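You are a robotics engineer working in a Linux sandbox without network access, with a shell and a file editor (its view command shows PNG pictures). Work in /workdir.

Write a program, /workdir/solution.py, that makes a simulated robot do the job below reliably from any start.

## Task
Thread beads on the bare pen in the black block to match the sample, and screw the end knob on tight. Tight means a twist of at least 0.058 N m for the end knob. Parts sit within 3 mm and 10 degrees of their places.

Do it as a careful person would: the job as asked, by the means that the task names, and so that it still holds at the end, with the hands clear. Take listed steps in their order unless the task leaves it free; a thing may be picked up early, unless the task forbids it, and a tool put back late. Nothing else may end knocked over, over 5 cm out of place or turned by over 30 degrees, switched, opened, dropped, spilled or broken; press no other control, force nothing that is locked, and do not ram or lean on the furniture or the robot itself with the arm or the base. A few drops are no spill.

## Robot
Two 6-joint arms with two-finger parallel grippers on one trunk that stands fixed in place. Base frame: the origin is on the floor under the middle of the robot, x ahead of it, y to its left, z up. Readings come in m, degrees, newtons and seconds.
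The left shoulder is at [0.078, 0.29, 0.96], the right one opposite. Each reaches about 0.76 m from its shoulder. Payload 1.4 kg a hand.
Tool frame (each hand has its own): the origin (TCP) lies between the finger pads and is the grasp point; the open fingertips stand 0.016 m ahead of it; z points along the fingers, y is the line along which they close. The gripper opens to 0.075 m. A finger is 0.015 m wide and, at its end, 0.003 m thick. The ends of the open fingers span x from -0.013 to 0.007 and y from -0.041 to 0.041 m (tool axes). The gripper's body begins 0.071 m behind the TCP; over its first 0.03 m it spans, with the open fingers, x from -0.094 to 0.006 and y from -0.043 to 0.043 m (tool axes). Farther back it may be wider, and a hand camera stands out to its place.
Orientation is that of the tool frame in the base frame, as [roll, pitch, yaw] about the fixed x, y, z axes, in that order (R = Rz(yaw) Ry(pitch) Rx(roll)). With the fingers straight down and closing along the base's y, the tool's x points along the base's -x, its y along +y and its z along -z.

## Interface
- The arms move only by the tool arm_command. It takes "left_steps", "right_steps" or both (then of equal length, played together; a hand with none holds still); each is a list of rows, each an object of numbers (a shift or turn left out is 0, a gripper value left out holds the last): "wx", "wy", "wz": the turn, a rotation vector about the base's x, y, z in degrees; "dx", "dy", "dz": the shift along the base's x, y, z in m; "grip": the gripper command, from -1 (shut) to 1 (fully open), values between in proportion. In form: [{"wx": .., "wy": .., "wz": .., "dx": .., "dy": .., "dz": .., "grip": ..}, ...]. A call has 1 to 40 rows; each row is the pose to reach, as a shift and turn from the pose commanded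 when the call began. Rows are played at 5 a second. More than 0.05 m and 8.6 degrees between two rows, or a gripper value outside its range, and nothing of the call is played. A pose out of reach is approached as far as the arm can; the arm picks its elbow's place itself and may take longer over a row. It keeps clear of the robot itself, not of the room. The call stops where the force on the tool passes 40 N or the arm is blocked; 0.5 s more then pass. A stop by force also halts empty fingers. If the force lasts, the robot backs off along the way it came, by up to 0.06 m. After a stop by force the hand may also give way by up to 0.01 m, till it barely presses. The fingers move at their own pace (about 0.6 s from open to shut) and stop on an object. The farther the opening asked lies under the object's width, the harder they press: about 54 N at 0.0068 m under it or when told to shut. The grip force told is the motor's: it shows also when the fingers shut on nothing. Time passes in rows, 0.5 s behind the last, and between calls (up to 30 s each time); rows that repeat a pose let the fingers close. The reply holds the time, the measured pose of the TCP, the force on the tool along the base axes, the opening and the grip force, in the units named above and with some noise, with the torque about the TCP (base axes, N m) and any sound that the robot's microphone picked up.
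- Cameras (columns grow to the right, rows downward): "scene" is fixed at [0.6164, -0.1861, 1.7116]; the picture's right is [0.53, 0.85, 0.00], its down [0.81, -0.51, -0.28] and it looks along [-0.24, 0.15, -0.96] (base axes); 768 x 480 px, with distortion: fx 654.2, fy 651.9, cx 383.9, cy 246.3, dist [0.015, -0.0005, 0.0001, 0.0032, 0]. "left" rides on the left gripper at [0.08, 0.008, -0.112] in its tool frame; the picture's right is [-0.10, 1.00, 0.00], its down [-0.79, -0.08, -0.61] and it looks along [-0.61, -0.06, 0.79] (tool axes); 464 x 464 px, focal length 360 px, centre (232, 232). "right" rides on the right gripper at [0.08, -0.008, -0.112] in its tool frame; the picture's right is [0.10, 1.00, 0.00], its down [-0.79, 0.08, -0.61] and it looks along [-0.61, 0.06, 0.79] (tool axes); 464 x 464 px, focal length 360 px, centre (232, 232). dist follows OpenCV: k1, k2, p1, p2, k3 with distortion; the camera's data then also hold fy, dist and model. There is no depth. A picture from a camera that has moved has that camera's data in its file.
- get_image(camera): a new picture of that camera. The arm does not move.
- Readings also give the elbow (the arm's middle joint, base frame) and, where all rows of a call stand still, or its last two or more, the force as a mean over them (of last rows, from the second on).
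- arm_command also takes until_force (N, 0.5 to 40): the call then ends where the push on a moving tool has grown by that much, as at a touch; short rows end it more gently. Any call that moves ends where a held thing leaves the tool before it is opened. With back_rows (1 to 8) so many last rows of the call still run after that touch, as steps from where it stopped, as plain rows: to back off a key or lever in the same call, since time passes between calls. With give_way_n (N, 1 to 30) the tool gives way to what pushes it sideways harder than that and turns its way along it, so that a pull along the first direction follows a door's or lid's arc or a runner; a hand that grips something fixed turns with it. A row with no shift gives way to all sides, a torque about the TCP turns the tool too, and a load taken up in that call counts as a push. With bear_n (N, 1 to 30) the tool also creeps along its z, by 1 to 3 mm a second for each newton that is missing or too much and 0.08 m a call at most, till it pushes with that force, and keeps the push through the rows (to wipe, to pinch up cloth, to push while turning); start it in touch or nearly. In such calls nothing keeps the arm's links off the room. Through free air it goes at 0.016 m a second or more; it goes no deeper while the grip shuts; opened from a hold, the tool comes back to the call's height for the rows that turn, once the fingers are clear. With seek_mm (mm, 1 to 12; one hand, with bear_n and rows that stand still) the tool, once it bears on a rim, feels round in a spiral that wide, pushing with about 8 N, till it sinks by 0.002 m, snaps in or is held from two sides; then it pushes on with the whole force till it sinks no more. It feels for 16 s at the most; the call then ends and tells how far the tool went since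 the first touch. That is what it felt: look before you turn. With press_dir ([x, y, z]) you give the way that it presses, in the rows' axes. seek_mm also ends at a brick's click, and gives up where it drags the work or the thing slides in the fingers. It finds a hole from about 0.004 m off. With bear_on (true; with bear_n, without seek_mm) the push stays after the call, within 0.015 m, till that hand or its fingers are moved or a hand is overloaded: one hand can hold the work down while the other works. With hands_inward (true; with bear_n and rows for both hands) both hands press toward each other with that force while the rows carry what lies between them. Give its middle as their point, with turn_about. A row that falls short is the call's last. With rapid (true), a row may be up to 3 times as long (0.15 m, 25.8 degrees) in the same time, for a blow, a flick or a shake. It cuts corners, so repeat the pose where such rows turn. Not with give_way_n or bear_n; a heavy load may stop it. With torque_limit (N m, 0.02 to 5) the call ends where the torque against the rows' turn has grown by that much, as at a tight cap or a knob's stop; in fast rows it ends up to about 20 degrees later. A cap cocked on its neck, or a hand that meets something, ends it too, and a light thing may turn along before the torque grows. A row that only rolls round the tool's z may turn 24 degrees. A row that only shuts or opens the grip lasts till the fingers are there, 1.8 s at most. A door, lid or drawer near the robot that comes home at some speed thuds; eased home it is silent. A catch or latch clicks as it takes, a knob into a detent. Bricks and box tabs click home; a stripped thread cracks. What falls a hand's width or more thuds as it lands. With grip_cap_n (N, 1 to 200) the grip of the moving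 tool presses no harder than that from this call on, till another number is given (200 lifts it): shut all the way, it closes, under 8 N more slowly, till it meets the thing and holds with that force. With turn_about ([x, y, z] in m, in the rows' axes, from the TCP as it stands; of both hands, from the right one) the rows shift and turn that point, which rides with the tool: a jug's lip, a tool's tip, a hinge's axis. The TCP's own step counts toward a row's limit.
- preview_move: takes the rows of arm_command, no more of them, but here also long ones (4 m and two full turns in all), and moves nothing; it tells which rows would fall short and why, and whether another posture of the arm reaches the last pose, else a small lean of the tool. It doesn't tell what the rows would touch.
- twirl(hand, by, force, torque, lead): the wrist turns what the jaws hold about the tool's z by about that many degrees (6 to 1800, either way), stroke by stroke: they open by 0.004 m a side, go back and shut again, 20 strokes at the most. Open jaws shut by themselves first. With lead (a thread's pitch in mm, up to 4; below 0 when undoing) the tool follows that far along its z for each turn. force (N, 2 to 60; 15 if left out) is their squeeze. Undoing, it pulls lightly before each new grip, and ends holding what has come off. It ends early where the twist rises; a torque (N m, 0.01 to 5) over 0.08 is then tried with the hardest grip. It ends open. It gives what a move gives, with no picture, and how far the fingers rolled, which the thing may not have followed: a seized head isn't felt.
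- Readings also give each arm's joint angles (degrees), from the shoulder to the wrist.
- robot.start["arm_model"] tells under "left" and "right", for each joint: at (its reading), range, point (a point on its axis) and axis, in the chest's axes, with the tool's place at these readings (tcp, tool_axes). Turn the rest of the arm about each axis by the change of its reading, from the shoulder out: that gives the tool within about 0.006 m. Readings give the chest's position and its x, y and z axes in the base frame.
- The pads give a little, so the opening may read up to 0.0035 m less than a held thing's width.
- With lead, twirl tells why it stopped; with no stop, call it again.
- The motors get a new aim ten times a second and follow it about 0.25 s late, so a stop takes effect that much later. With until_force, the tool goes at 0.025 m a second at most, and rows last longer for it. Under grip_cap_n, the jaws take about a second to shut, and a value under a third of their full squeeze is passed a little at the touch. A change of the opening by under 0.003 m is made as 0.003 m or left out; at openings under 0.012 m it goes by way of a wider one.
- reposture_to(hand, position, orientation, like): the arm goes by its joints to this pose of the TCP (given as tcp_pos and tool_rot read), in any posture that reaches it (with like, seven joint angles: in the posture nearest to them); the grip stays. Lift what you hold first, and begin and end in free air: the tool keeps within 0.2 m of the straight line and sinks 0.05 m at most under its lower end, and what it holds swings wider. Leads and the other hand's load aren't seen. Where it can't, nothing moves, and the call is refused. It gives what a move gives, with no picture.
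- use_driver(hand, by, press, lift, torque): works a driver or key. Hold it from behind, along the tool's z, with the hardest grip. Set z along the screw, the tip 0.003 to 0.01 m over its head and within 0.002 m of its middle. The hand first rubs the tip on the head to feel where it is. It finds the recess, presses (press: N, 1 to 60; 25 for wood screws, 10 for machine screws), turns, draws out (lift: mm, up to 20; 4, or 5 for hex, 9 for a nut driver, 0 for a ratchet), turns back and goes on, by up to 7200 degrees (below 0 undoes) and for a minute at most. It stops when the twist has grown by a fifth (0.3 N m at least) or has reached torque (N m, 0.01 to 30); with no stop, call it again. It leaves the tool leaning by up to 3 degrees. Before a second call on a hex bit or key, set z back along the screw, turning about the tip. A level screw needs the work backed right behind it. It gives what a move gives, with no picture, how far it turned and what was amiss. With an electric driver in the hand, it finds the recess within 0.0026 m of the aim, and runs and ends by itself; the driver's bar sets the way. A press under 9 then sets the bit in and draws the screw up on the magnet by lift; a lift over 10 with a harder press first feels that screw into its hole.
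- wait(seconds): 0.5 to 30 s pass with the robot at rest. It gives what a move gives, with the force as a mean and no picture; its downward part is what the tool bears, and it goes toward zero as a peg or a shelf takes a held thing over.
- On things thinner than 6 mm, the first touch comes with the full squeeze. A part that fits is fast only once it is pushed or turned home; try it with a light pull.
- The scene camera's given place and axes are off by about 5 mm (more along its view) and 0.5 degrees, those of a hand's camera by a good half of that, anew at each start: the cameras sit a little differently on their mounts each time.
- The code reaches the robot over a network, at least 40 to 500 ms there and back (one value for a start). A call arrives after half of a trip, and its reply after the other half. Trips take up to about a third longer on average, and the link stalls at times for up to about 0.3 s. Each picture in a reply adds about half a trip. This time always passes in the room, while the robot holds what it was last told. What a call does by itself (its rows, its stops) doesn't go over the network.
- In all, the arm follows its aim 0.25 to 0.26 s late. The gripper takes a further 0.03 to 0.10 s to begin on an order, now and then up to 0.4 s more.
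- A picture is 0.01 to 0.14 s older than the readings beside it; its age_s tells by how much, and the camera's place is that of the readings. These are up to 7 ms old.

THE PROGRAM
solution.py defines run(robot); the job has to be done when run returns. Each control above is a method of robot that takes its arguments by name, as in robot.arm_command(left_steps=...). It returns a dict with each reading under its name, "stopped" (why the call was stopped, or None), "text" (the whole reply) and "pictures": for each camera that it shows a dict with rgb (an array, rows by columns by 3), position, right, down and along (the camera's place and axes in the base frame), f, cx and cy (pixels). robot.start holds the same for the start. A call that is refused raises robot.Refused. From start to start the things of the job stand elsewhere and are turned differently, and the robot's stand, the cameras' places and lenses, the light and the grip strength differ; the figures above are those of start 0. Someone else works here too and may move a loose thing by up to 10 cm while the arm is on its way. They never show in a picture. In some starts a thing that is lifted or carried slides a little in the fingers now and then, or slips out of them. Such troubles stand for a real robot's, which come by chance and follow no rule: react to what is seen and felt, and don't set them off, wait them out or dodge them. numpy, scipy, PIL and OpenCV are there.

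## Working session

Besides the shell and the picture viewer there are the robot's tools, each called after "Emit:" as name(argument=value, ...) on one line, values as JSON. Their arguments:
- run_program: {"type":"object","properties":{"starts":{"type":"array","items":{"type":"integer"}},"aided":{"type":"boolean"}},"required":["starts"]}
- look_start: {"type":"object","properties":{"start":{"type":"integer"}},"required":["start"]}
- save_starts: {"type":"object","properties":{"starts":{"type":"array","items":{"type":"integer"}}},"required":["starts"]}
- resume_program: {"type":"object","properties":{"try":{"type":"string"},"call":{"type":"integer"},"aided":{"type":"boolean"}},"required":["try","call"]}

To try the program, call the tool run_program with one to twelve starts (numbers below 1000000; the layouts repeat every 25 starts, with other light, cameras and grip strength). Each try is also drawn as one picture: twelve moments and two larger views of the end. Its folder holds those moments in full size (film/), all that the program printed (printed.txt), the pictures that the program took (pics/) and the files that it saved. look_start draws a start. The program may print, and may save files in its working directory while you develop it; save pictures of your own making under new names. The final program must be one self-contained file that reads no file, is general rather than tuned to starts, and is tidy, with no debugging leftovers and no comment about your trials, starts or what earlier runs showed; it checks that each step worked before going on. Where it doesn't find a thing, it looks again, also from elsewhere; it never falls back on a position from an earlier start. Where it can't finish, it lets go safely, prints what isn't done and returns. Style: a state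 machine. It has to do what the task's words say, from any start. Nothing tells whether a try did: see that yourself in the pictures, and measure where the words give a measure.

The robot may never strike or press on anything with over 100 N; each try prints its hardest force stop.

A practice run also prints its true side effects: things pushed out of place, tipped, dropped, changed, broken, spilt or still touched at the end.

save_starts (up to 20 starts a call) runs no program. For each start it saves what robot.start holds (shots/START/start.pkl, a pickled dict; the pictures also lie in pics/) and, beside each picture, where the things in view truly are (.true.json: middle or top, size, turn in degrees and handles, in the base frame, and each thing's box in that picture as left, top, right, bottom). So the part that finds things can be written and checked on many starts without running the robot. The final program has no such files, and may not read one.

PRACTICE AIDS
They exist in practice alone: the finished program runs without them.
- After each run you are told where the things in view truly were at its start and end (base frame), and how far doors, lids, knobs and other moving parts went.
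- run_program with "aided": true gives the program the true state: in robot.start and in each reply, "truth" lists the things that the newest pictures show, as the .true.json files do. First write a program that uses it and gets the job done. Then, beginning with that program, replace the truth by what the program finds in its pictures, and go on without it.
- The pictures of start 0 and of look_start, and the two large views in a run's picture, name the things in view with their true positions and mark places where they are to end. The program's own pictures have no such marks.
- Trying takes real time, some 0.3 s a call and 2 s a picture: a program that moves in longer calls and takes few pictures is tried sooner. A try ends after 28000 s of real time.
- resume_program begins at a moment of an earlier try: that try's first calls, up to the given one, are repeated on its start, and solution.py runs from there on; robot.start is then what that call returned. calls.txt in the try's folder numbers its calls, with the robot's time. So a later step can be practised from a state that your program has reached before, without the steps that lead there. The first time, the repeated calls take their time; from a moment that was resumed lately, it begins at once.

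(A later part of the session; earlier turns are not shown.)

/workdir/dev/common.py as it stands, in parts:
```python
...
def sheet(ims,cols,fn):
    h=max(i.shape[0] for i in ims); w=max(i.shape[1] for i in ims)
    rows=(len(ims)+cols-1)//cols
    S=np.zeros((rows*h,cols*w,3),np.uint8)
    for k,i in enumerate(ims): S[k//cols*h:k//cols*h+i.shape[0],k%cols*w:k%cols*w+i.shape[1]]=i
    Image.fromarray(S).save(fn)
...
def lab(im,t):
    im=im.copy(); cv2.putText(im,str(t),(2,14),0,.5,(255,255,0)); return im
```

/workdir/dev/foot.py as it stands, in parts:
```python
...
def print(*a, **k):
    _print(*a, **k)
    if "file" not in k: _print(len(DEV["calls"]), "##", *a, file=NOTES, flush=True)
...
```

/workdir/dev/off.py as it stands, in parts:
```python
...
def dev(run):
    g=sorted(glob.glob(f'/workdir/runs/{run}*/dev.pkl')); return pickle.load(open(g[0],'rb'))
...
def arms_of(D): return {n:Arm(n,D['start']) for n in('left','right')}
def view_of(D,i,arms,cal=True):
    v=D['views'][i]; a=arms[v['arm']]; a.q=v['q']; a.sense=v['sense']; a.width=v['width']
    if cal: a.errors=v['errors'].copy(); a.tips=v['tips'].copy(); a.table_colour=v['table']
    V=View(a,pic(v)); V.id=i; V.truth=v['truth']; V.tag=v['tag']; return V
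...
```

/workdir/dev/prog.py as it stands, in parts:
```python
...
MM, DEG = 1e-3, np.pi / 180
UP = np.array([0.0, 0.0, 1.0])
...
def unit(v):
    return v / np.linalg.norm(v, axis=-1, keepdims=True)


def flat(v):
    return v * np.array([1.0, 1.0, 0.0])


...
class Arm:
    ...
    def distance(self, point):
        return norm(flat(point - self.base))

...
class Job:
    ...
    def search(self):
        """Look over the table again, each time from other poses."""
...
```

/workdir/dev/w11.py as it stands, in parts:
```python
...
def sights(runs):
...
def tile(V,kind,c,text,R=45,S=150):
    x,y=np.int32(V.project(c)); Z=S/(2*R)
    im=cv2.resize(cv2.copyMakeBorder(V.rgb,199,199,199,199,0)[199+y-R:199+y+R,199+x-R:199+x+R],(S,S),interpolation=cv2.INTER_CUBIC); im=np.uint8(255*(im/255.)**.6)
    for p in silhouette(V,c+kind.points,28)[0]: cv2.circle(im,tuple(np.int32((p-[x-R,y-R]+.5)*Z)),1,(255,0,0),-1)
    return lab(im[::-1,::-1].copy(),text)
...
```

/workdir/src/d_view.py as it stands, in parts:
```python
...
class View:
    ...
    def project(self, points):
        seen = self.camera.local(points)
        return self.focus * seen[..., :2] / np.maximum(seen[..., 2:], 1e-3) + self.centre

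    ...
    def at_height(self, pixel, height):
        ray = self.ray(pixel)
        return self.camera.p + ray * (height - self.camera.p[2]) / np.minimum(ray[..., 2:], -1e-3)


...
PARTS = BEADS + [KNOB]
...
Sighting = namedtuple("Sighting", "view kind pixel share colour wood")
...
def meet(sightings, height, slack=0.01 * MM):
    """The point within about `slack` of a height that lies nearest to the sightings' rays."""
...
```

```bash
cd /workdir/dev; cat w11.py; cat w10.py; cat common.py; grep -n "sight \|touch\|##" ../runs/031_start101/notes.txt | cut -c1-150 | tail -90
```

```text
from off import *
import re,sys
K={k.name:k for k in PARTS}
def sights(runs):
    for run in runs:
        D=dev(run); A=arms_of(D); n=0
        for l in open(glob.glob(f'/workdir/runs/{run}*/notes.txt')[0]):
            num=lambda: np.array([float(x) for x in re.search(r'\[(.*?)\]',l).group(1).split()])*MM
            if ' chose ' in l: prev=num(); n=0
            if ' sight ' in l:
                w=l.split(); V=view_of(D,int(w[2]),A); kind=K[w[3]]; p=num()
                c=np.r_[prev[:2],p[2]]
                yield run[-3:],V,kind,c,(15,8,3,3,3)[n]*MM,p,n
                prev=p; n+=1
def fit2(V,kind,c,reach,mask):
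    for px in (V.pixels(reach,c),3):
        f=trace(V,kind,c,px,mask); c=V.at_height(f.pixel,c[2])
    return f,c
def tile(V,kind,c,text,R=45,S=150):
    x,y=np.int32(V.project(c)); Z=S/(2*R)
    im=cv2.resize(cv2.copyMakeBorder(V.rgb,199,199,199,199,0)[199+y-R:199+y+R,199+x-R:199+x+R],(S,S),interpolation=cv2.INTER_CUBIC); im=np.uint8(255*(im/255.)**.6)
    for p in silhouette(V,c+kind.points,28)[0]: cv2.circle(im,tuple(np.int32((p-[x-R,y-R]+.5)*Z)),1,(255,0,0),-1)
    return lab(im[::-1,::-1].copy(),text)
if __name__=='__main__':
    rows=[];ims=[]
    for run,V,kind,c,reach,p,n in sights(['030_start%d'%s for s in(106,108,101,103,120)]):
        m=np.maximum(V.standing(),V.mask(kind))
        if kind is KNOB: m=np.maximum(m,.4)
        f,q=fit2(V,kind,c,reach,m); rows.append((kind.name,f.share,f.score,norm(q-p)*1e3))
        if kind is KNOB or f.share<.8 or norm(q-p)>1.5*MM: ims.append(tile(V,kind,q,'%s:%d %.2f %.2f'%(run[1:],V.id,f.share,f.score)))
    for k in K:
        r=np.array([x[1:] for x in rows if x[0]==k])
        if len(r): print(k,len(r),np.percentile(r[:,0],[0,10,50]),np.percentile(r[:,1],[0,10,50]))
    print(len(ims)); sheet(ims[:60],10,'a.png')
from off import *
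import sys
ims=[]
for arg in sys.argv[1:]:
    if '_' in arg: D=dev(arg); A=arms_of(D); continue
    V=view_of(D,int(arg),A); c=V.project(V.tool.at(CORNER)); x,y=np.int32(c); R=60
    im=cv2.copyMakeBorder(V.rgb,99,99,99,99,0)[99+y-R:99+y+R,99+x-R:99+x+R][::-1,::-1]
    ims.append(lab(cv2.resize(im,(240,240),interpolation=cv2.INTER_CUBIC),arg))
sheet(ims,6,'a.png')
import json,pickle,numpy as np,cv2
from PIL import Image
def load(s): return pickle.load(open(f'/workdir/shots/{s}/start.pkl','rb'))
def truth(s,c): return json.load(open(f'/workdir/shots/{s}/pics/000_{c}.true.json'))['things']
def alltruth(s):
    t={}
    for c in ['scene','left','right']:
        for th in truth(s,c): t[(th['name'],tuple(th['centre']))]=th
    return list(t.values())
def proj(p,X):
    X=np.atleast_2d(X)-p['position']
    x=X@p['right']/(X@p['along']); y=X@p['down']/(X@p['along'])
    if 'dist' in p:
        k1,k2,p1,p2,k3=p['dist']; r2=x*x+y*y; g=1+k1*r2+k2*r2**2+k3*r2**3
        x,y=x*g+2*p1*x*y+p2*(r2+2*x*x), y*g+p1*(r2+2*y*y)+2*p2*x*y
    return np.c_[p['f']*x+p['cx'],p.get('fy',p['f'])*y+p['cy']]
def sheet(ims,cols,fn):
    h=max(i.shape[0] for i in ims); w=max(i.shape[1] for i in ims)
    rows=(len(ims)+cols-1)//cols
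    S=np.zeros((rows*h,cols*w,3),np.uint8)
    for k,i in enumerate(ims): S[k//cols*h:k//cols*h+i.shape[0],k%cols*w:k%cols*w+i.shape[1]]=i
    Image.fromarray(S).save(fn)
def crop(im,u,v,r,z):
    M=np.array([[z,0,z*(r-u)],[0,z,z*(r-v)]],float)
    return cv2.warpAffine(im,M,(int(2*r*z),int(2*r*z)),flags=cv2.INTER_CUBIC)
def log(run):
    import glob
    return pickle.load(open(glob.glob(f'/workdir/runs/{run}*/log.pkl')[0],'rb'))
def pics(L,cam=None):
    return [(i,c,p) for i,e in enumerate(L) if i>0 for c,p in e[3].get('pictures',{}).items() if cam is None or c in cam]
def lab(im,t):
    im=im.copy(); cv2.putText(im,str(t),(2,14),0,.5,(255,255,0)); return im
129:229 ## align: the white did not go onto the rod
172:272 ## align: the part does not line up with the rod
215:315 ## align: the part does not line up with the rod
217:352   sight 117 white [329.   28.4 745. ] 1.00 0.05
220:355     touch 0.91 741.2 [-0.3, 0.4, 2.2]
221:356     touch 0.06 740.6 [-3.4, 2.1, 6.0]
222:357   sight 118 white [325.2  30.6 745.6] 0.83 0.23
224:359   sight 119 white [326.7  28.4 745.6] 0.84 0.27
226:361   sight 120 white [326.4  28.4 745.6] 0.81 0.10
255:390 ## align: the white did not go onto the rod
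269:411 ## the white is on the rod
271:415   sight 138 pink [604.9 -35.5 748.5] 1.00 0.15
274:418     touch 0.16 741.2 [5.6, 2.1, 4.0]
275:419   sight 139 pink [599.5 -39.1 749.7] 0.59 1.16
279:423   sight 140 pink [601.4 -37.8 749.7] 0.58 0.86
282:426   sight 141 pink [601.3 -37.8 749.7] 0.67 0.64
297:445 ## the pink is on the rod
299:448   sight 150 teal [449.9  14.8 747. ] 1.00 0.08
302:451     touch 0.49 741.7 [-1.7, -2.1, 2.8]
303:452     touch 0.01 741.0 [-1.8, -0.9, 4.9]
304:453   sight 151 teal [443.5   9.9 748. ] 0.98 0.42
309:458   sight 152 teal [444.6  11.4 748. ] 0.86 0.48
311:460   sight 153 teal [445.6  12.2 748. ] 0.94 0.47
327:480 ## the teal is on the rod
329:483   sight 162 gold [381.9  53.2 744. ] 1.00 0.20
332:486     touch 0.55 741.9 [-1.8, -0.7, 4.1]
333:487     touch 0.05 741.2 [-2.3, -3.2, 6.1]
334:488   sight 163 gold [375.9  45.9 745.2] 0.92 1.49
337:491   sight 164 gold [375.7  47.6 745.2] 0.98 1.49
339:493   sight 165 gold [376.3  47.5 745.2] 0.98 1.75
340:494 ## pick: the fingers do not hold the gold
342:524   sight 176 gold [392.4  59.  744. ] 1.00 0.73
345:527     touch 0.55 742.1 [-0.3, -0.6, 2.4]
346:528     touch 0.07 741.3 [-2.9, -3.1, 6.2]
347:529   sight 177 gold [390.2  45.1 745.3] 0.89 0.72
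351:533   sight 178 gold [391.4  51.  745.3] 0.97 0.94
353:535   sight 179 gold [391.6  50.  745.3] 0.91 0.76
354:536 ## pick: the fingers do not hold the gold
356:565   sight 190 gold [393.2  62.3 744. ] 1.00 0.25
359:568     touch 0.49 742.0 [-0.1, -0.4, 3.7]
360:569     touch 0.01 741.3 [-2.0, -1.1, 4.3]
361:570   sight 191 gold [392.1  50.2 745.3] 0.75 1.40
363:572   sight 192 gold [392.9  57.7 745.3] 0.95 1.06
365:574   sight 193 gold [392.6  57.8 745.3] 0.94 1.34
404:600 ## the gold is on the rod
406:604   sight 206 knob [681.2 -40.8 747.5] 0.34 0.53
409:607     touch 0.62 741.7 [-9.0, -3.2, 3.9]
410:608     touch 0.17 740.8 [-5.8, -1.8, 4.6]
411:609   sight 207 knob [647.5 -64.9 748.3] 0.30 1.52
415:613   sight 208 knob [639.4 -71.8 748.3] 0.19 1.28
416:613 ## pick: the knob is no longer where it was
418:644   sight 219 knob [683.3 -43.  747.5] 0.42 0.40
421:647     touch 0.44 741.2 [-9.6, -3.4, 3.2]
422:648     touch 0.03 740.6 [-5.4, -2.8, 4.5]
423:649   sight 220 knob [650.4 -55.7 748.1] 0.30 1.51
428:654   sight 221 knob [641.  -63.  748.1] 0.19 1.24
429:654 ## pick: the knob is no longer where it was
431:686   sight 232 knob [681.4 -41.9 747.5] 0.38 0.35
434:689     touch 0.68 741.4 [-5.1, -1.5, 2.9]
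435:690     touch -0.09 740.7 [-5.4, -1.9, 4.6]
436:691   sight 233 knob [654.9 -60.1 748.2] 0.30 1.52
442:697   sight 234 knob [634.6 -76.1 748.2] 0.17 1.39
443:697 ## pick: the knob is no longer where it was
445:728   sight 245 knob [682.7 -41.9 747.5] 0.38 0.42
448:731     touch 0.35 740.8 [-10.5, -4.8, 5.8]
449:732     touch 0.11 740.8 [1.6, 0.1, 2.4]
450:733   sight 246 knob [655.5 -62.6 748.3] 0.19 1.48
451:733 ## pick: the knob is no longer where it was
452:760 ## choose: no knob is in view and within reach
454:789   sight 267 knob [682.6 -41.4 747.5] 0.39 0.36
457:792     touch 0.55 741.4 [-8.3, -3.1, 2.9]
458:793     touch 0.02 740.5 [-4.1, -1.2, 3.8]
459:794   sight 268 knob [656.1 -52.6 748. ] 0.33 1.43
464:799   sight 269 knob [643.1 -58.3 748. ] 0.16 1.39
465:799 ## pick: the knob is no longer where it was
467:829   sight 280 knob [681.2 -39.5 747.5] 0.33 0.44
470:832     touch 0.26 741.2 [-2.2, -0.5, 2.8]
471:833     touch 0.07 740.8 [-6.3, -1.9, 4.2]
472:834   sight 281 knob [647.9 -64.8 748.3] 0.30 1.59
477:839   sight 282 knob [643.5 -71.7 748.3] 0.16 1.32
478:839 ## pick: the knob is no longer where it was
479:866 ## choose: no knob is in view and within reach
481:896   sight 303 knob [682.1 -41.7 747.5] 0.36 0.59
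484:899     touch 0.44 741.3 [-6.7, -2.0, 3.5]
485:900     touch 0.16 740.5 [-8.8, -3.3, 4.5]
486:901   sight 304 knob [642.9 -57.6 748. ] 0.22 1.59
491:906   sight 305 knob [629.9 -67.7 748. ] 0.17 1.38
492:906 ## pick: the knob is no longer where it was
493:910 ## not done: knob, tightening
494:910 ## calls 910 views 306 real 717 cpu 66
```

```bash
cd /workdir/dev; cat > w17.py <<'E'
from w11 import *
ims=[]
run=sys.argv[1]; lo,hi=int(sys.argv[2]),int(sys.argv[3])
for r,V,kind,c,reach,p,n in sights([run]):
    if lo<=V.id<=hi: ims.append(tile(V,kind,p,'%d %s'%(V.id,kind.name),R=70,S=200))
sheet(ims[:40],8,'a.png')
E
python w17.py 031_start101 0 225
```

```text
(no output)
```

View /workdir/dev/a.png

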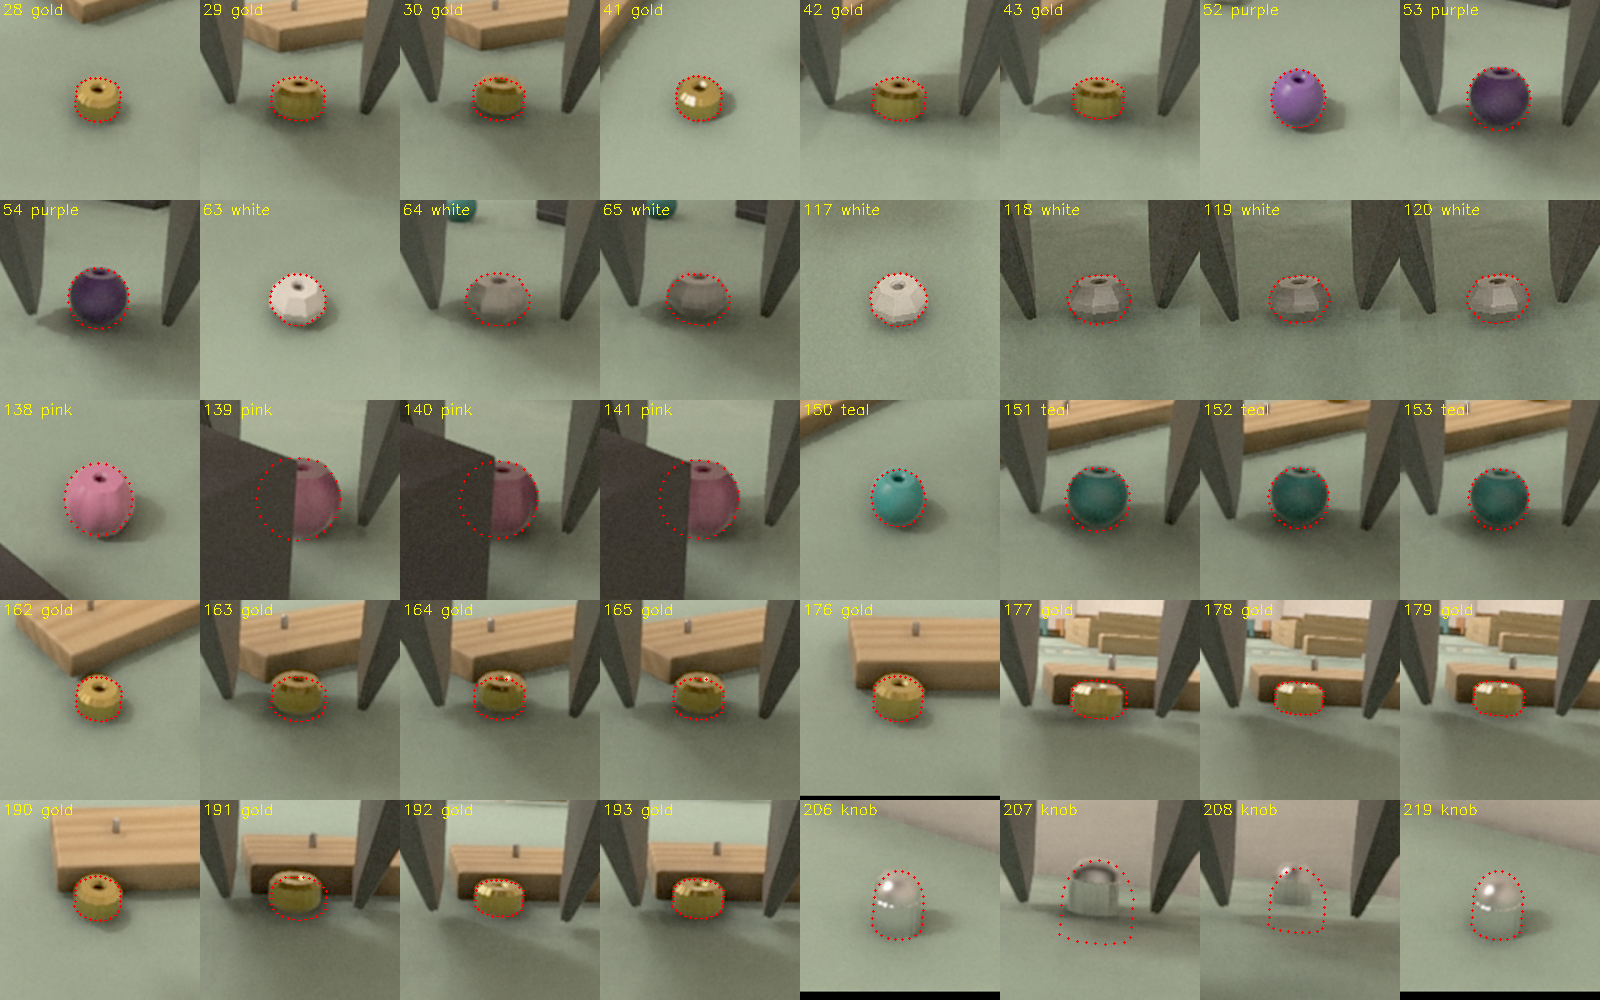

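```bash
cd /workdir/dev; cat w14.py; grep -n "thread\| part \|seated\|miss\|sunk\|##" ../runs/031_start108/notes.txt | cut -c1-130 | sed -n '/the teal is on/,$p' | head -90
```

```text
from off import *
import sys
# held-part fits: observer variants
K={k.name:k for k in PARTS}
def fits(runs):
    for run in runs:
        D=dev(run); A=arms_of(D)
        for f in D.get('fits',[]):
            yield run[-3:],f,view_of(D,f['view'],A),(None if f['own'] else view_of(D,f['plate'],A)),K[f['kind']]
def tile(V,kind,c,text,R=20,S=150,mask=None):
    x,y=np.int32(V.project(c)); Z=S/(2*R); src=V.rgb if mask is None else np.uint8(np.dstack([mask]*3)*255)
    im=cv2.resize(cv2.copyMakeBorder(src,199,199,199,199,0)[199+y-R:199+y+R,199+x-R:199+x+R],(S,S),interpolation=cv2.INTER_CUBIC); im=np.uint8(255*(im/255.)**.7)
    for p in silhouette(V,c+kind.points,24)[0]: cv2.circle(im,tuple(np.int32((p-[x-R,y-R]+.5)*Z)),1,(255,0,0),-1)
    return lab(im[::-1,::-1].copy(),text)
if __name__=='__main__':
    ims=[];seen=set()
    for run,f,V,P,kind in fits(sys.argv[1:]):
        if P is not None and kind.name in('gold','white','knob') and (run,f['plate']) not in seen:
            seen.add((run,f['plate'])); m=V.mask(kind)*V.changed(P)
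            fit=trace(V,kind,f['part'],V.pixels(5*MM,f['part']),m); c=V.on_plane(fit.pixel,f['part'])
            ims+=[tile(V,kind,c,'%s:%d %.2f'%(run,V.id,fit.share)),tile(V,kind,c,'',mask=(m+V.changed(P))/2)]
    sheet(ims[:50],10,'a.png')
176:300 ## the teal is on the rod
190:317   thread 70.0 133.62191688805797 2.523945834051352
193:324   seated 109 teal [-2.9  0.7 -0.1] 0.85
194:324    109 part [ 0.4 -0.1  0.6] 0.78 rod 3.4 0.140
195:324   seated 110 teal [-2.2 -1.2 -1.4] 0.82
196:324    110 part [0.3 0.2 0.4] 0.48 rod -3.1 0.114
197:324   seated 108 teal [-2.3 -1.2 -1.2] 0.80
198:324   miss 4.02 [-3.9 -0.1  3.4]
206:333   seated 111 teal [-2.9  0.8 -0.5] 0.84
207:333    111 part [ 0.4 -0.1  0.1] 0.75 rod 3.5 0.143
208:333   seated 112 teal [-2.  -1.1 -0.9] 0.81
209:333    112 part [0.6 0.3 0.5] 0.45 rod -3.0 0.107
210:333   seated 108 teal [-2.3 -1.2 -1.2] 0.80
211:333   miss 0.36 [-4.1  0.   3.4]
212:336   seated 113 teal [-4.4  1.1  0.1] 1.00
213:336    113 part [ 0.2 -0.   0.3] 0.70 rod 4.8 0.057
214:336   seated 114 teal [-2.6 -1.4 -1.6] 0.77
215:336    114 part [0.7 0.4 1.5] 0.42 rod -1.1 0.050
216:336   seated 108 teal [-2.3 -1.2 -1.2] 0.80
217:336   sunk [ -1.   -0.1 -11.7] [ -0.8  -3.9 -12.4]
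218:336 ## align: the gold did not go onto the rod
219:340   thread 70.0 138.62191688805797 2.7251328570224653
221:347   seated 116 teal [-3.9  1.   0.2] 0.95
222:347    116 part [ 0.2 -0.1  0.7] 0.83 rod 4.3 0.141
223:347   seated 117 teal [-2.6 -1.1 -1.3] 0.80
224:347    117 part [0.4 0.2 0.7] 0.50 rod -3.0 0.067
225:347   seated 115 teal [-2.6 -1.1 -1.3] 0.79
226:347   miss 2.75 [-4.6  0.5  3.6]
232:354   seated 118 teal [-3.5  1.   0.2] 0.90
233:354    118 part [ 0.4 -0.1  0.7] 0.80 rod 4.0 0.142
234:354   seated 119 teal [-2.1 -0.9 -1.6] 0.81
235:354    119 part [0.9 0.4 0.7] 0.47 rod -3.0 0.117
236:354   seated 115 teal [-2.6 -1.1 -1.3] 0.79
237:354   miss 1.10 [-4.8 -0.5  3.2]
242:360   seated 120 teal [-3.5  1.   0.2] 0.99
243:360    120 part [ 0.6 -0.2  0.5] 0.73 rod 4.0 0.143
244:360   seated 121 teal [-2.1 -0.9 -1.4] 0.81
245:360    121 part [1.2 0.5 0.8] 0.44 rod -2.8 0.114
246:360   seated 115 teal [-2.6 -1.1 -1.3] 0.79
247:360   miss 0.56 [-5.1 -0.4  3.2]
248:363   seated 122 teal [-3.   0.8  0.8] 0.94
249:363    122 part [ 0.6 -0.2  0.7] 0.81 rod 3.3 0.119
250:363   seated 123 teal [-0.  -0.  -2.2] 0.81
251:363    123 part [1.4 0.6 1.9] 0.45 rod -0.2 0.086
252:363   seated 115 teal [-2.6 -1.1 -1.3] 0.79
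253:363   sunk [ 3.   1.7 -1.1] [ 1.2 -2.  -1. ]
254:363 ## align: the gold did not go onto the rod
255:367   thread 70.0 143.62191688805797 2.8096257790690493
257:374   seated 125 teal [-3.5  0.9  0.7] 0.97
258:374    125 part [ 0.6 -0.1  0.1] 0.83 rod 4.0 0.136
259:374   seated 126 teal [-2.5 -0.8 -2.1] 0.78
260:374    126 part [0.3 0.1 0.1] 0.58 rod -3.1 0.084
261:374   seated 124 teal [-2.5 -0.8 -2.1] 0.79
262:374   miss 3.46 [-3.9  2.7  3.4]
265:378   seated 127 teal [-3.9  1.   1.1] 0.99
266:378    127 part [ 0.4 -0.1  0.5] 0.80 rod 4.2 0.140
267:378   seated 128 teal [-2.5 -0.9 -1.9] 0.78
268:378    128 part [0.7 0.2 0.4] 0.56 rod -3.7 0.059
269:378   seated 124 teal [-2.5 -0.8 -2.1] 0.79
270:378   miss 1.71 [-4.4  1.   2.4]
273:382   seated 129 teal [-3.8  1.   0.8] 0.97
274:382    129 part [ 0.6 -0.2  0.5] 0.80 rod 4.2 0.142
275:382   seated 130 teal [-2.3 -0.8 -1.8] 0.78
276:382    130 part [0.9 0.3 0.7] 0.56 rod -2.8 0.070
277:382   seated 124 teal [-2.5 -0.8 -2.1] 0.79
278:382   miss 1.86 [-4.3  2.6  2.8]
281:386   seated 131 teal [-3.9  1.1  1.1] 1.00
282:386    131 part [ 0.2 -0.1  0.5] 0.80 rod 4.3 0.141
283:386   seated 132 teal [-2.3 -0.8 -1.6] 0.79
284:386    132 part [0.5 0.2 0.6] 0.55 rod -3.6 0.059
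285:386   seated 124 teal [-2.5 -0.8 -2.1] 0.79
286:386   miss 0.90 [-4.3  1.6  2.4]
290:391   seated 133 teal [-3.8  1.   1.1] 0.98
291:391    133 part [ 0.4 -0.1  0.4] 0.80 rod 4.3 0.144
292:391   seated 134 teal [-2.3 -0.8 -1.6] 0.79
293:391    134 part [0.7 0.2 0.9] 0.56 rod -4.4 0.040
294:391   seated 124 teal [-2.5 -0.8 -2.1] 0.79
295:391   miss 1.66 [-4.9  0.1  1.5]
299:396   seated 135 teal [-3.7  1.   1.3] 0.99
300:396    135 part [ 0.6 -0.2  0.6] 0.81 rod 4.1 0.137
301:396   seated 136 teal [-1.9 -0.6 -1.5] 0.80
302:396    136 part [1.3 0.4 1. ] 0.55 rod -1.9 0.056
303:396   seated 124 teal [-2.5 -0.8 -2.1] 0.79
304:396   miss 3.33 [-4.   3.3  2.8]
305:396 ## align: the part does not line up with the rod
316:440   thread 70.0 133.62191688805797 2.523945834051352
318:446   seated 150 teal [-3.9  1.   1.2] 0.97
319:446    150 part [ 0.4 -0.1  0.5] 0.80 rod 4.2 0.139
320:446   seated 151 teal [-2.1 -1.1 -1.8] 0.80
321:446    151 part [0.1 0.1 0.9] 0.55 rod -3.2 0.098
```

```bash
cd /workdir/dev; cat > w18.py <<'E'
from off import *
import sys
# crops round the pen's tip
ims=[]; R=45
for arg in sys.argv[1:]:
    if arg.startswith('R'): R=int(arg[1:]); continue
    if '_' in arg: D=dev(arg); A=arms_of(D); F=D['fits']; continue
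    V=view_of(D,int(arg),A); f=min(F,key=lambda f:abs(f['view']-V.id)); x,y=np.int32(V.project(f['tip']))
    im=cv2.copyMakeBorder(V.rgb,299,299,299,299,0)[299+y-R:299+y+R,299+x-R:299+x+R][::-1,::-1]
    im=cv2.resize(im,(200,200),interpolation=cv2.INTER_CUBIC); ims.append(lab(np.uint8(255*(im/255.)**.75),arg))
sheet(ims,8,'a.png')
E
python w18.py 031_start108 108 111 112 113 114 122 123 124 126 128 130 132 134 136 031_start112 $(grep -n " part " ../runs/031_start112/notes.txt | grep -v "##" | awk '{print $2}' | sed -n 13,22p)  031_start103 $(grep -n " part " ../runs/031_start103/notes.txt | grep -v "##" | awk '{print $2}' | sed -n '1,4p;13,16p'); grep " part \|##" ../runs/031_start112/notes.txt | sed -n 15,32p
```

```text
128 ## the purple is on the rod
128 ## choose: no white is in view and within reach
173    64 part [-0.9  0.4  1.4] 0.19 rod 2.6 0.137
173 ## align: the right camera does not show the white over the rod
184    67 part [ 2.5 -0.6  1.2] 0.14 rod 1.9 0.140
184 ## align: the right camera does not show the white over the rod
195    70 part [ 1.6 -0.4  1.5] 0.17 rod 2.1 0.140
195 ## align: the right camera does not show the white over the rod
247    86 part [ 1.  -0.4 -0.2] 0.30 rod 2.2 0.133
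247    87 part [ 0.2  0.1 -0.2] 0.50 rod -0.9 0.035
254    88 part [ 0.6 -0.3 -0.1] 0.27 rod 2.5 0.137
254    89 part [ 0.   0.  -0.2] 0.47 rod -1.1 0.065
257    90 part [-0.3  0.1  1. ] 0.08 rod 4.6 0.075
257    91 part [-0.  -0.   0.3] 0.45 rod -2.7 0.037
261 ## the white is on the rod
283    97 part [ 0.7 -0.3  1.2] 0.45 rod 3.4 0.138
283    98 part [ 0.7  0.2 -0.8] 0.67 rod -4.0 0.045
286    99 part [ 0.6 -0.3  0.6] 0.44 rod 3.5 0.136
```

View /workdir/dev/a.png

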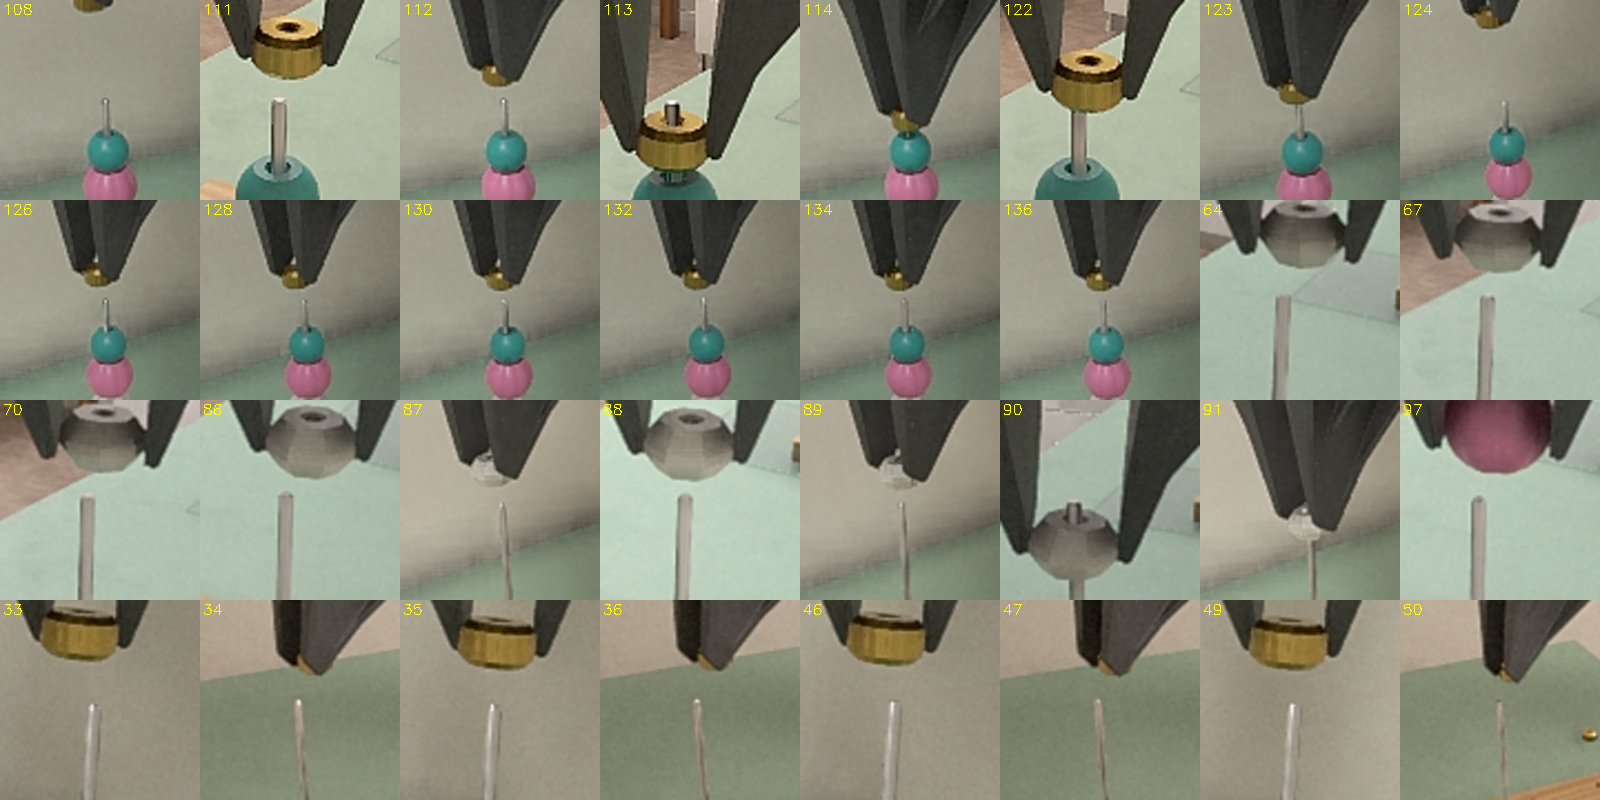

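```bash
cd /workdir/dev; cut -c1-130 ../runs/031_start120/notes.txt | grep -v land | sed -n '/sight.*knob/,$p' | head -70; grep '!!' ../runs/031_start120/printed.txt | head
```

```text
407   sight 144 knob [536.   90.9 747.5] 0.42 0.37
410     touch 0.78 741.1 [-1.0, 0.9, 1.2]
411     touch 0.32 738.5 [-0.3, 0.4, 3.9]
412     touch 0.01 738.1 [-3.5, 1.4, 3.7]
413   sight 145 knob [536.4 103.6 745.6] 0.38 1.39
416   sight 146 knob [535.2  87.1 745.6] 0.39 1.42
418   sight 147 knob [534.9  85.4 745.6] 0.44 1.22
420   thread -20.000000000000004 -137.1701409909121 0.1866819388142752
427   seated 149 gold [-1.7 -1.3 -0.9] 1.00
427    149 part [-1.  -0.8 -0.2] 0.62 rod -1.9 0.106
427   seated 150 gold [-3.4  0.2  1.5] 1.00
427    150 part [-2.7  0.1  0.7] 0.56 rod 3.2 0.083
427   seated 148 gold [-3.3  0.2  1.3] 1.00
427   miss 2.38 [-0.4 -0.4  8.2]
433   seated 151 gold [-1.9 -1.4 -1.3] 0.79
433    151 part [-0.6 -0.4  0. ] 0.66 rod -2.1 0.103
433   seated 152 gold [-3.2  0.2  1. ] 1.00
433    152 part [-2.4  0.1  1.2] 0.53 rod 2.9 0.069
433   seated 148 gold [-3.3  0.2  1.3] 1.00
433   miss 1.32 [-0.6 -1.6  8.3]
437   seated 153 gold [-1.7 -1.3 -1.3] 0.82
437    153 part [-1.2 -0.9 -3.9] 0.48 rod -2.1 0.107
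437   seated 154 gold [-3.   0.2  1. ] 1.00
437    154 part [-2.8  0.2  1. ] 0.56 rod 3.0 0.077
437   seated 148 gold [-3.3  0.2  1.3] 1.00
437   miss 0.73 [-0.2 -0.7  8.1]
446   seated 155 gold [-1.7 -1.3 -0.9] 1.00
446    155 part [-1.1 -0.8 -0.2] 0.59 rod -1.8 0.112
446   seated 156 gold [-3.2  0.2  0.8] 0.99
446    156 part [-3.1  0.2  1.3] 0.59 rod 2.7 0.099
446   seated 148 gold [-3.3  0.2  1.3] 1.00
446   miss 0.67 [ 0.3 -1.1  7.9]
450   seated 157 gold [-1.7 -1.3 -1.4] 0.83
450    157 part [-1.4 -1.  -0.1] 0.67 rod -2.2 0.110
450   seated 158 gold [-3.   0.2  1.1] 1.00
450    158 part [-2.4  0.2  0.2] 0.58 rod 2.7 0.080
450   seated 148 gold [-3.3  0.2  1.3] 1.00
450   miss 1.21 [-0.4 -0.3  8.7]
455   seated 159 gold [-1.6 -1.2 -1.5] 0.82
455    159 part [-1.  -0.8 -0. ] 0.66 rod -2.0 0.112
455   seated 160 gold [-2.8  0.2  0.9] 0.99
455    160 part [-2.2  0.1  1.4] 0.61 rod 2.7 0.091
455   seated 148 gold [-3.3  0.2  1.3] 1.00
455   miss 0.19 [-0.5 -0.4  7.5]
458   seated 161 gold [-1.5 -1.1 -1.1] 1.00
458    161 part [-1.1 -0.8  0.6] 0.66 rod -2.6 0.047
458   seated 162 gold [-2.6  0.2  1.3] 0.93
458    162 part [ 3.1 -0.2 -1.7] 0.48 rod 4.5 0.019
458   seated 148 gold [-3.3  0.2  1.3] 1.00
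458   sunk [ 0.2 -0.1 -5.5] [ 6.7 -7.9 -5.2]
458 ## align: the knob did not go onto the rod
463   thread -20.000000000000004 -137.1701409909121 0.22740527326957083
472 ## align: the left arm stopped: it fell short
477   thread -30.000000000000004 -147.17014099091207 0.33668193881427383
490   seated 165 gold [1.1 0.6 9. ] 0.46
490    165 part [-0.9 -0.4  3.5] 0.61 rod -4.3 0.070
490   seated 166 gold [-8.5  0.5  8.6] 0.06
490    166 part [ 1.4 -0.1 -1.5] 0.38 rod 1.5 0.034
490   seated 164 gold [-1.5  0.1 -7.5] 0.06
490   miss 3.59 [-2.5 -2.3  7.5]
498   seated 167 gold [-8.1 -4.3  5.9] 0.00
498    167 part [-1.  -0.5 -3.7] 0.48 rod 0.9 0.053
498   seated 168 gold [-1.7  0.1 -9.2] 0.17
498    168 part [ 1.8 -0.1 -0.4] 0.38 rod 2.6 0.031
498   seated 164 gold [-1.5  0.1 -7.5] 0.06
498   miss 12.58 [-3.3 10.6  7.5]
501   seated 169 gold [-1.  -0.5  7.5] 0.36
501    169 part [-1.1 -0.6  3. ] 0.62 rod -2.0 0.129
501   seated 170 gold [-1.7  0.1 -9.4] 0.31
501    170 part [-0.1  0.  -0.6] 0.38 rod -7.0 0.028
```

```bash
cd /workdir/dev; python w18.py 031_start120 R60 145 146 147 148 159 160 161 162 163 164 165 166 167 168 169 170; python - <<'E'
from off import *
D=dev('031_start120')
for i in range(455,474):
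    fn,k,r=D['calls'][i]
    if fn!='get_image': print(i+1,fn,len(k.get('left_steps',[])),len(k.get('right_steps',[])),np.array(r['left_tcp_pos'])*1e3,r['left_contact_force'],r['left_gripper_width'],r['stopped'])
E
```

```text
456 arm_command 6 0 [454.9  70.2 907.3] [-3.0, 0.9, 2.0] 0.0126 None
459 reposture_to 0 0 [455.2  70.5 907.8] [-1.5, 0.9, -1.1] 0.0126 None
460 arm_command 8 0 [451.7  69.7 956.7] [-0.3, 0.4, -1.8] 0.0126 None
461 reposture_to 0 0 [451.7  69.6 956.8] [-0.2, 0.6, -2.8] 0.0126 None
462 arm_command 0 3 [451.8  69.5 957. ] [0.0, 0.2, -2.3] 0.0126 None
463 arm_command 0 3 [451.8  69.4 957.2] [0.2, -0.1, -3.5] 0.0126 None
464 arm_command 0 29 [452.3  69.2 958.5] [-0.4, 0.3, -2.6] 0.0126 None
465 arm_command 7 0 [451.9  72.2 940.6] [0.0, -0.9, 2.0] 0.0126 None
466 arm_command 0 29 [451.9  72.3 940.3] [-0.1, 0.4, 1.6] 0.0126 None
468 arm_command 12 0 [458.9  67.8 933.4] [-5.2, 0.9, 2.7] 0.0126 None
469 arm_command 12 0 [460.4  66.5 932.5] [-4.8, 1.3, 4.7] 0.0126 None
470 arm_command 12 0 [462.6  64.9 931.7] [-5.5, 1.2, 5.8] 0.0126 None
471 arm_command 12 0 [461.4  66.  931.1] [-6.2, 3.0, 7.0] 0.0126 None
472 arm_command 12 0 [461.   65.7 930.5] [-5.0, 0.5, 7.5] 0.0126 None
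473 reposture_to 0 0 [460.8  63.9 932.7] [2.5, -1.1, 1.4] 0.0126 None
474 arm_command 5 0 [458.4  63.3 952.9] [0.2, 0.8, -3.2] 0.0126 None
```

View /workdir/dev/a.png

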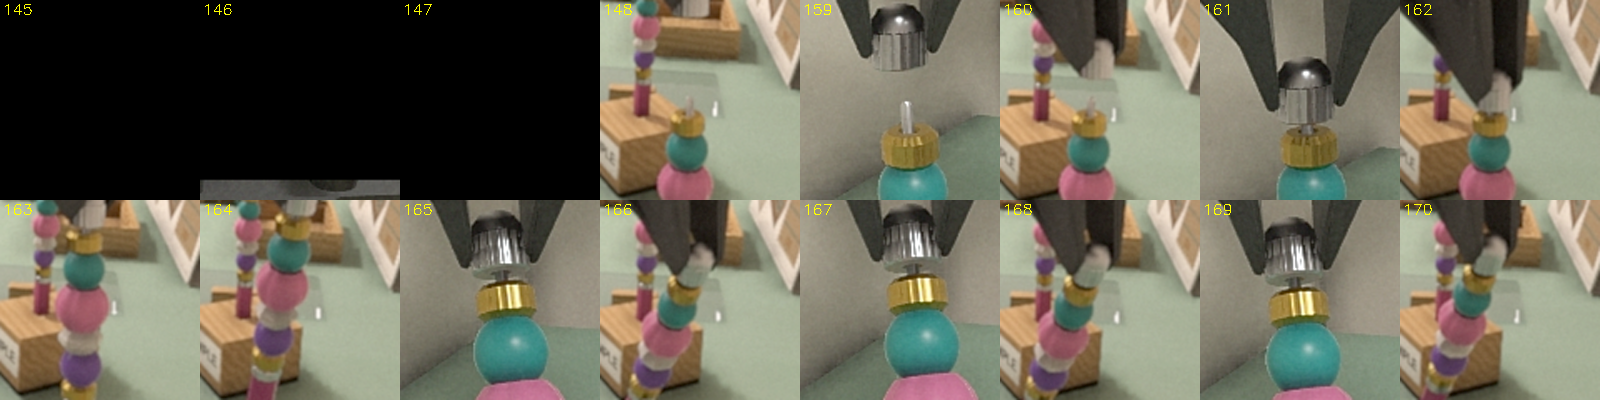

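```bash
cd /workdir/dev; cat > w19.py <<'E'
from off import *
import re,sys
K={k.name:k for k in PARTS}
def picks(runs):
    for run in runs:
        D=dev(run); A=arms_of(D); cur=None
        for l in list(open(glob.glob(f'/workdir/runs/{run}*/notes.txt')[0]))+['0 chose [0 0 0] x 0 0']:
            w=l.split(); num=lambda: np.array([float(x) for x in re.search(r'\[(.*?)\]',l).group(1).split()])*MM
            if ' chose ' in l:
                if cur and len(cur['V'])>1: yield cur
                cur=dict(run=run[-3:],survey=num(),V=[],P=[],T=[],tilt=float(w[-1]),swing=float(w[-2]),obs=[],own=[],arm=w[-3])
            if cur is None: continue
            if ' sight ' in l: cur['V'].append(view_of(D,int(w[2]),A)); cur['kind']=K[w[3]]; cur['P'].append(num())
            if ' touch ' in l: cur['T'].append(float(w[3])*MM)
if __name__=='__main__':
    R=['031_start%d'%s for s in(101,103,108,112,120,123)]
    ims=[]
    for c in picks(R):
        k=c['kind']; V0,V1=c['V'][0],c['V'][-1]; px0=V0.project(c['P'][0]); px1=V1.project(c['P'][-1])
        S=[Sighting(V0,k,px0,0,0,0),Sighting(V1,k,px1,0,0,0)]
        tri=meet(S,c['P'][0][2],.1); lvl=c['P'][0][2]-k.half
        fw=unit(flat(c['P'][0]-V0.camera.p)); 
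        pt=V0.at_height(px0,c['T'][-1]+k.half)
        print(c['run'],'%-6s %s t%2.0f s%4.0f r%.2f'%(k.name,c['arm'][0],c['tilt'],c['swing'],V0.arm.distance(tri)),'touch %5.1f tri %5.1f'%((c['T'][-1]-lvl)*1e3,(tri[2]-k.half-lvl)*1e3),'steep-survey %4.1f %4.1f'%((c['P'][0]-c['survey'])@fw*1e3,(c['P'][0]-c['survey'])@np.cross(UP,fw)*1e3),'px res',px1-V1.project(pt))
        from w11 import tile
        ims.append(tile(V1,k,pt,'%s:%d'%(c['run'],V1.id),R=40,S=160))
    sheet(ims[:50],10,'a.png')
E
python w19.py
```

```text
101 gold   r t35 s   0 r0.45 touch   1.5 tri  -3.5 steep-survey  0.8  0.8 px res [ 0.85 -5.76]
101 gold   r t35 s   0 r0.36 touch   1.2 tri   0.4 steep-survey -0.0 -0.2 px res [ 0.51 -1.3 ]
101 purple r t35 s   0 r0.33 touch   1.2 tri  -1.3 steep-survey  0.0  0.0 px res [ 1.49 -3.03]
101 white  r t35 s   0 r0.41 touch   1.3 tri  -4.0 steep-survey  0.5 -0.1 px res [ 0.7  -5.99]
101 white  l t40 s   0 r0.38 touch   0.6 tri  -0.1 steep-survey -0.4  0.9 px res [-5.06 -0.41]
101 pink   r t30 s  10 r0.61 touch   1.2 tri  -2.1 steep-survey  0.9  0.5 px res [ 1.17 -3.3 ]
101 teal   r t35 s   0 r0.50 touch   1.0 tri  -2.0 steep-survey  0.6 -0.0 px res [ 2.09 -3.3 ]
101 gold   r t35 s   0 r0.48 touch   1.2 tri  -4.3 steep-survey  0.7  0.6 px res [ 1.6 -6.1]
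101 gold   r t50 s  30 r0.49 touch   1.3 tri  -0.0 steep-survey  0.9  1.4 px res [-2.45 -2.43]
101 gold   r t40 s  30 r0.49 touch   1.3 tri  -0.5 steep-survey  0.9  1.2 px res [-0.58 -2.17]
101 knob   r t50 s  10 r0.69 touch   0.8 tri  -7.0 steep-survey  0.3  2.2 px res [ -6.01 -12.69]
101 knob   r t50 s   0 r0.69 touch   0.6 tri  -6.1 steep-survey  1.2 -0.4 px res [ -3.21 -11.16]
101 knob   r t50 s  10 r0.69 touch   0.7 tri  -9.4 steep-survey -0.4  0.8 px res [ -5.7  -16.26]
101 knob   r t50 s  10 r0.68 touch   0.8 tri  -4.5 steep-survey -2.5  1.5 px res [ -5.89 -11.09]
101 knob   r t50 s   0 r0.69 touch   0.5 tri  -6.8 steep-survey -0.2  2.7 px res [  1.72 -11.45]
101 knob   r t50 s  10 r0.68 touch   0.8 tri  -5.8 steep-survey  0.5  3.8 px res [-12.49 -12.15]
101 knob   r t50 s   0 r0.69 touch   0.5 tri  -8.9 steep-survey  1.7  1.9 px res [ -9.2  -15.69]
103 gold   r t50 s   0 r0.50 touch  -3.0 tri  -1.2 steep-survey -0.2 -0.4 px res [2.74 2.45]
108 gold   r t35 s -10 r0.27 touch   2.1 tri   2.6 steep-survey -0.7 -0.8 px res [0.23 0.16]
108 purple r t30 s   0 r0.31 touch   1.9 tri   0.5 steep-survey -0.8 -0.7 px res [ 1.26 -0.97]
108 white  r t35 s -80 r0.21 touch   2.7 tri   3.3 steep-survey  1.4 -3.0 px res [-2.93 -0.47]
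108 pink   r t35 s   0 r0.32 touch   1.7 tri   0.5 steep-survey -0.3 -0.4 px res [ 1.25 -1.09]
108 teal   r t 0 s  80 r0.19 touch   1.6 tri   3.9 steep-survey -0.8  0.5 px res [ 3.2  -0.93]
108 teal   r t35 s -30 r0.42 touch   0.2 tri   0.5 steep-survey  0.1 -0.1 px res [ 0.07 -0.36]
108 gold   r t35 s   0 r0.53 touch  -0.6 tri   0.2 steep-survey -2.7 -0.3 px res [0.48 0.39]
108 gold   r t35 s  20 r0.42 touch   0.5 tri   2.1 steep-survey -1.2  0.8 px res [0.22 1.13]
108 gold   r t35 s -30 r0.40 touch   0.7 tri   1.0 steep-survey -0.4 -2.2 px res [ 0.52 -0.09]
112 gold   r t35 s   0 r0.52 touch  -1.1 tri  -0.9 steep-survey -0.9  0.3 px res [-0.07  0.09]
112 purple r t35 s -60 r0.23 touch   1.1 tri  -0.7 steep-survey  0.6 -0.9 px res [-0.1 -1.4]
112 white  r t40 s  70 r0.31 touch   0.4 tri  -0.6 steep-survey  1.7  0.8 px res [ 0.02 -0.98]
112 white  r t35 s -20 r0.41 touch  -0.6 tri  -1.6 steep-survey -0.3 -0.4 px res [ 0.94 -0.51]
112 pink   r t35 s  50 r0.43 touch   0.1 tri  -1.6 steep-survey  1.4 -0.1 px res [-1.48 -1.9 ]
112 teal   r t35 s -20 r0.28 touch   0.6 tri  -0.9 steep-survey -0.1  0.1 px res [-0.93 -1.51]
120 gold   r t35 s -10 r0.56 touch  -0.6 tri  -0.7 steep-survey -0.3  0.7 px res [-2.09  0.46]
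120 purple r t35 s   0 r0.42 touch   0.2 tri  -1.6 steep-survey  0.6 -0.1 px res [ 0.84 -1.23]
120 white  l t35 s   0 r0.47 touch  -0.1 tri  -0.9 steep-survey  0.2  0.2 px res [-2.72 -0.9 ]
120 pink   l t35 s   0 r0.41 touch   0.9 tri   0.5 steep-survey  1.1 -0.3 px res [-2.13 -0.54]
120 teal   l t35 s   0 r0.54 touch   0.2 tri  -0.1 steep-survey  0.2 -0.2 px res [-1.22 -0.5 ]
120 gold   l t35 s -40 r0.53 touch  -1.4 tri   1.5 steep-survey -0.3 -1.2 px res [-0.85  3.22]
120 knob   l t50 s -70 r0.52 touch  -1.9 tri  -1.4 steep-survey -1.6 -2.4 px res [-0.86  0.96]
120 knob   l t30 s -10 r0.39 touch   0.7 tri   7.1 steep-survey  3.8  0.7 px res [0.09 4.93]
123 gold   l t40 s   0 r0.43 touch  -0.7 tri  -0.0 steep-survey  1.7  0.6 px res [-1.12  0.4 ]
```

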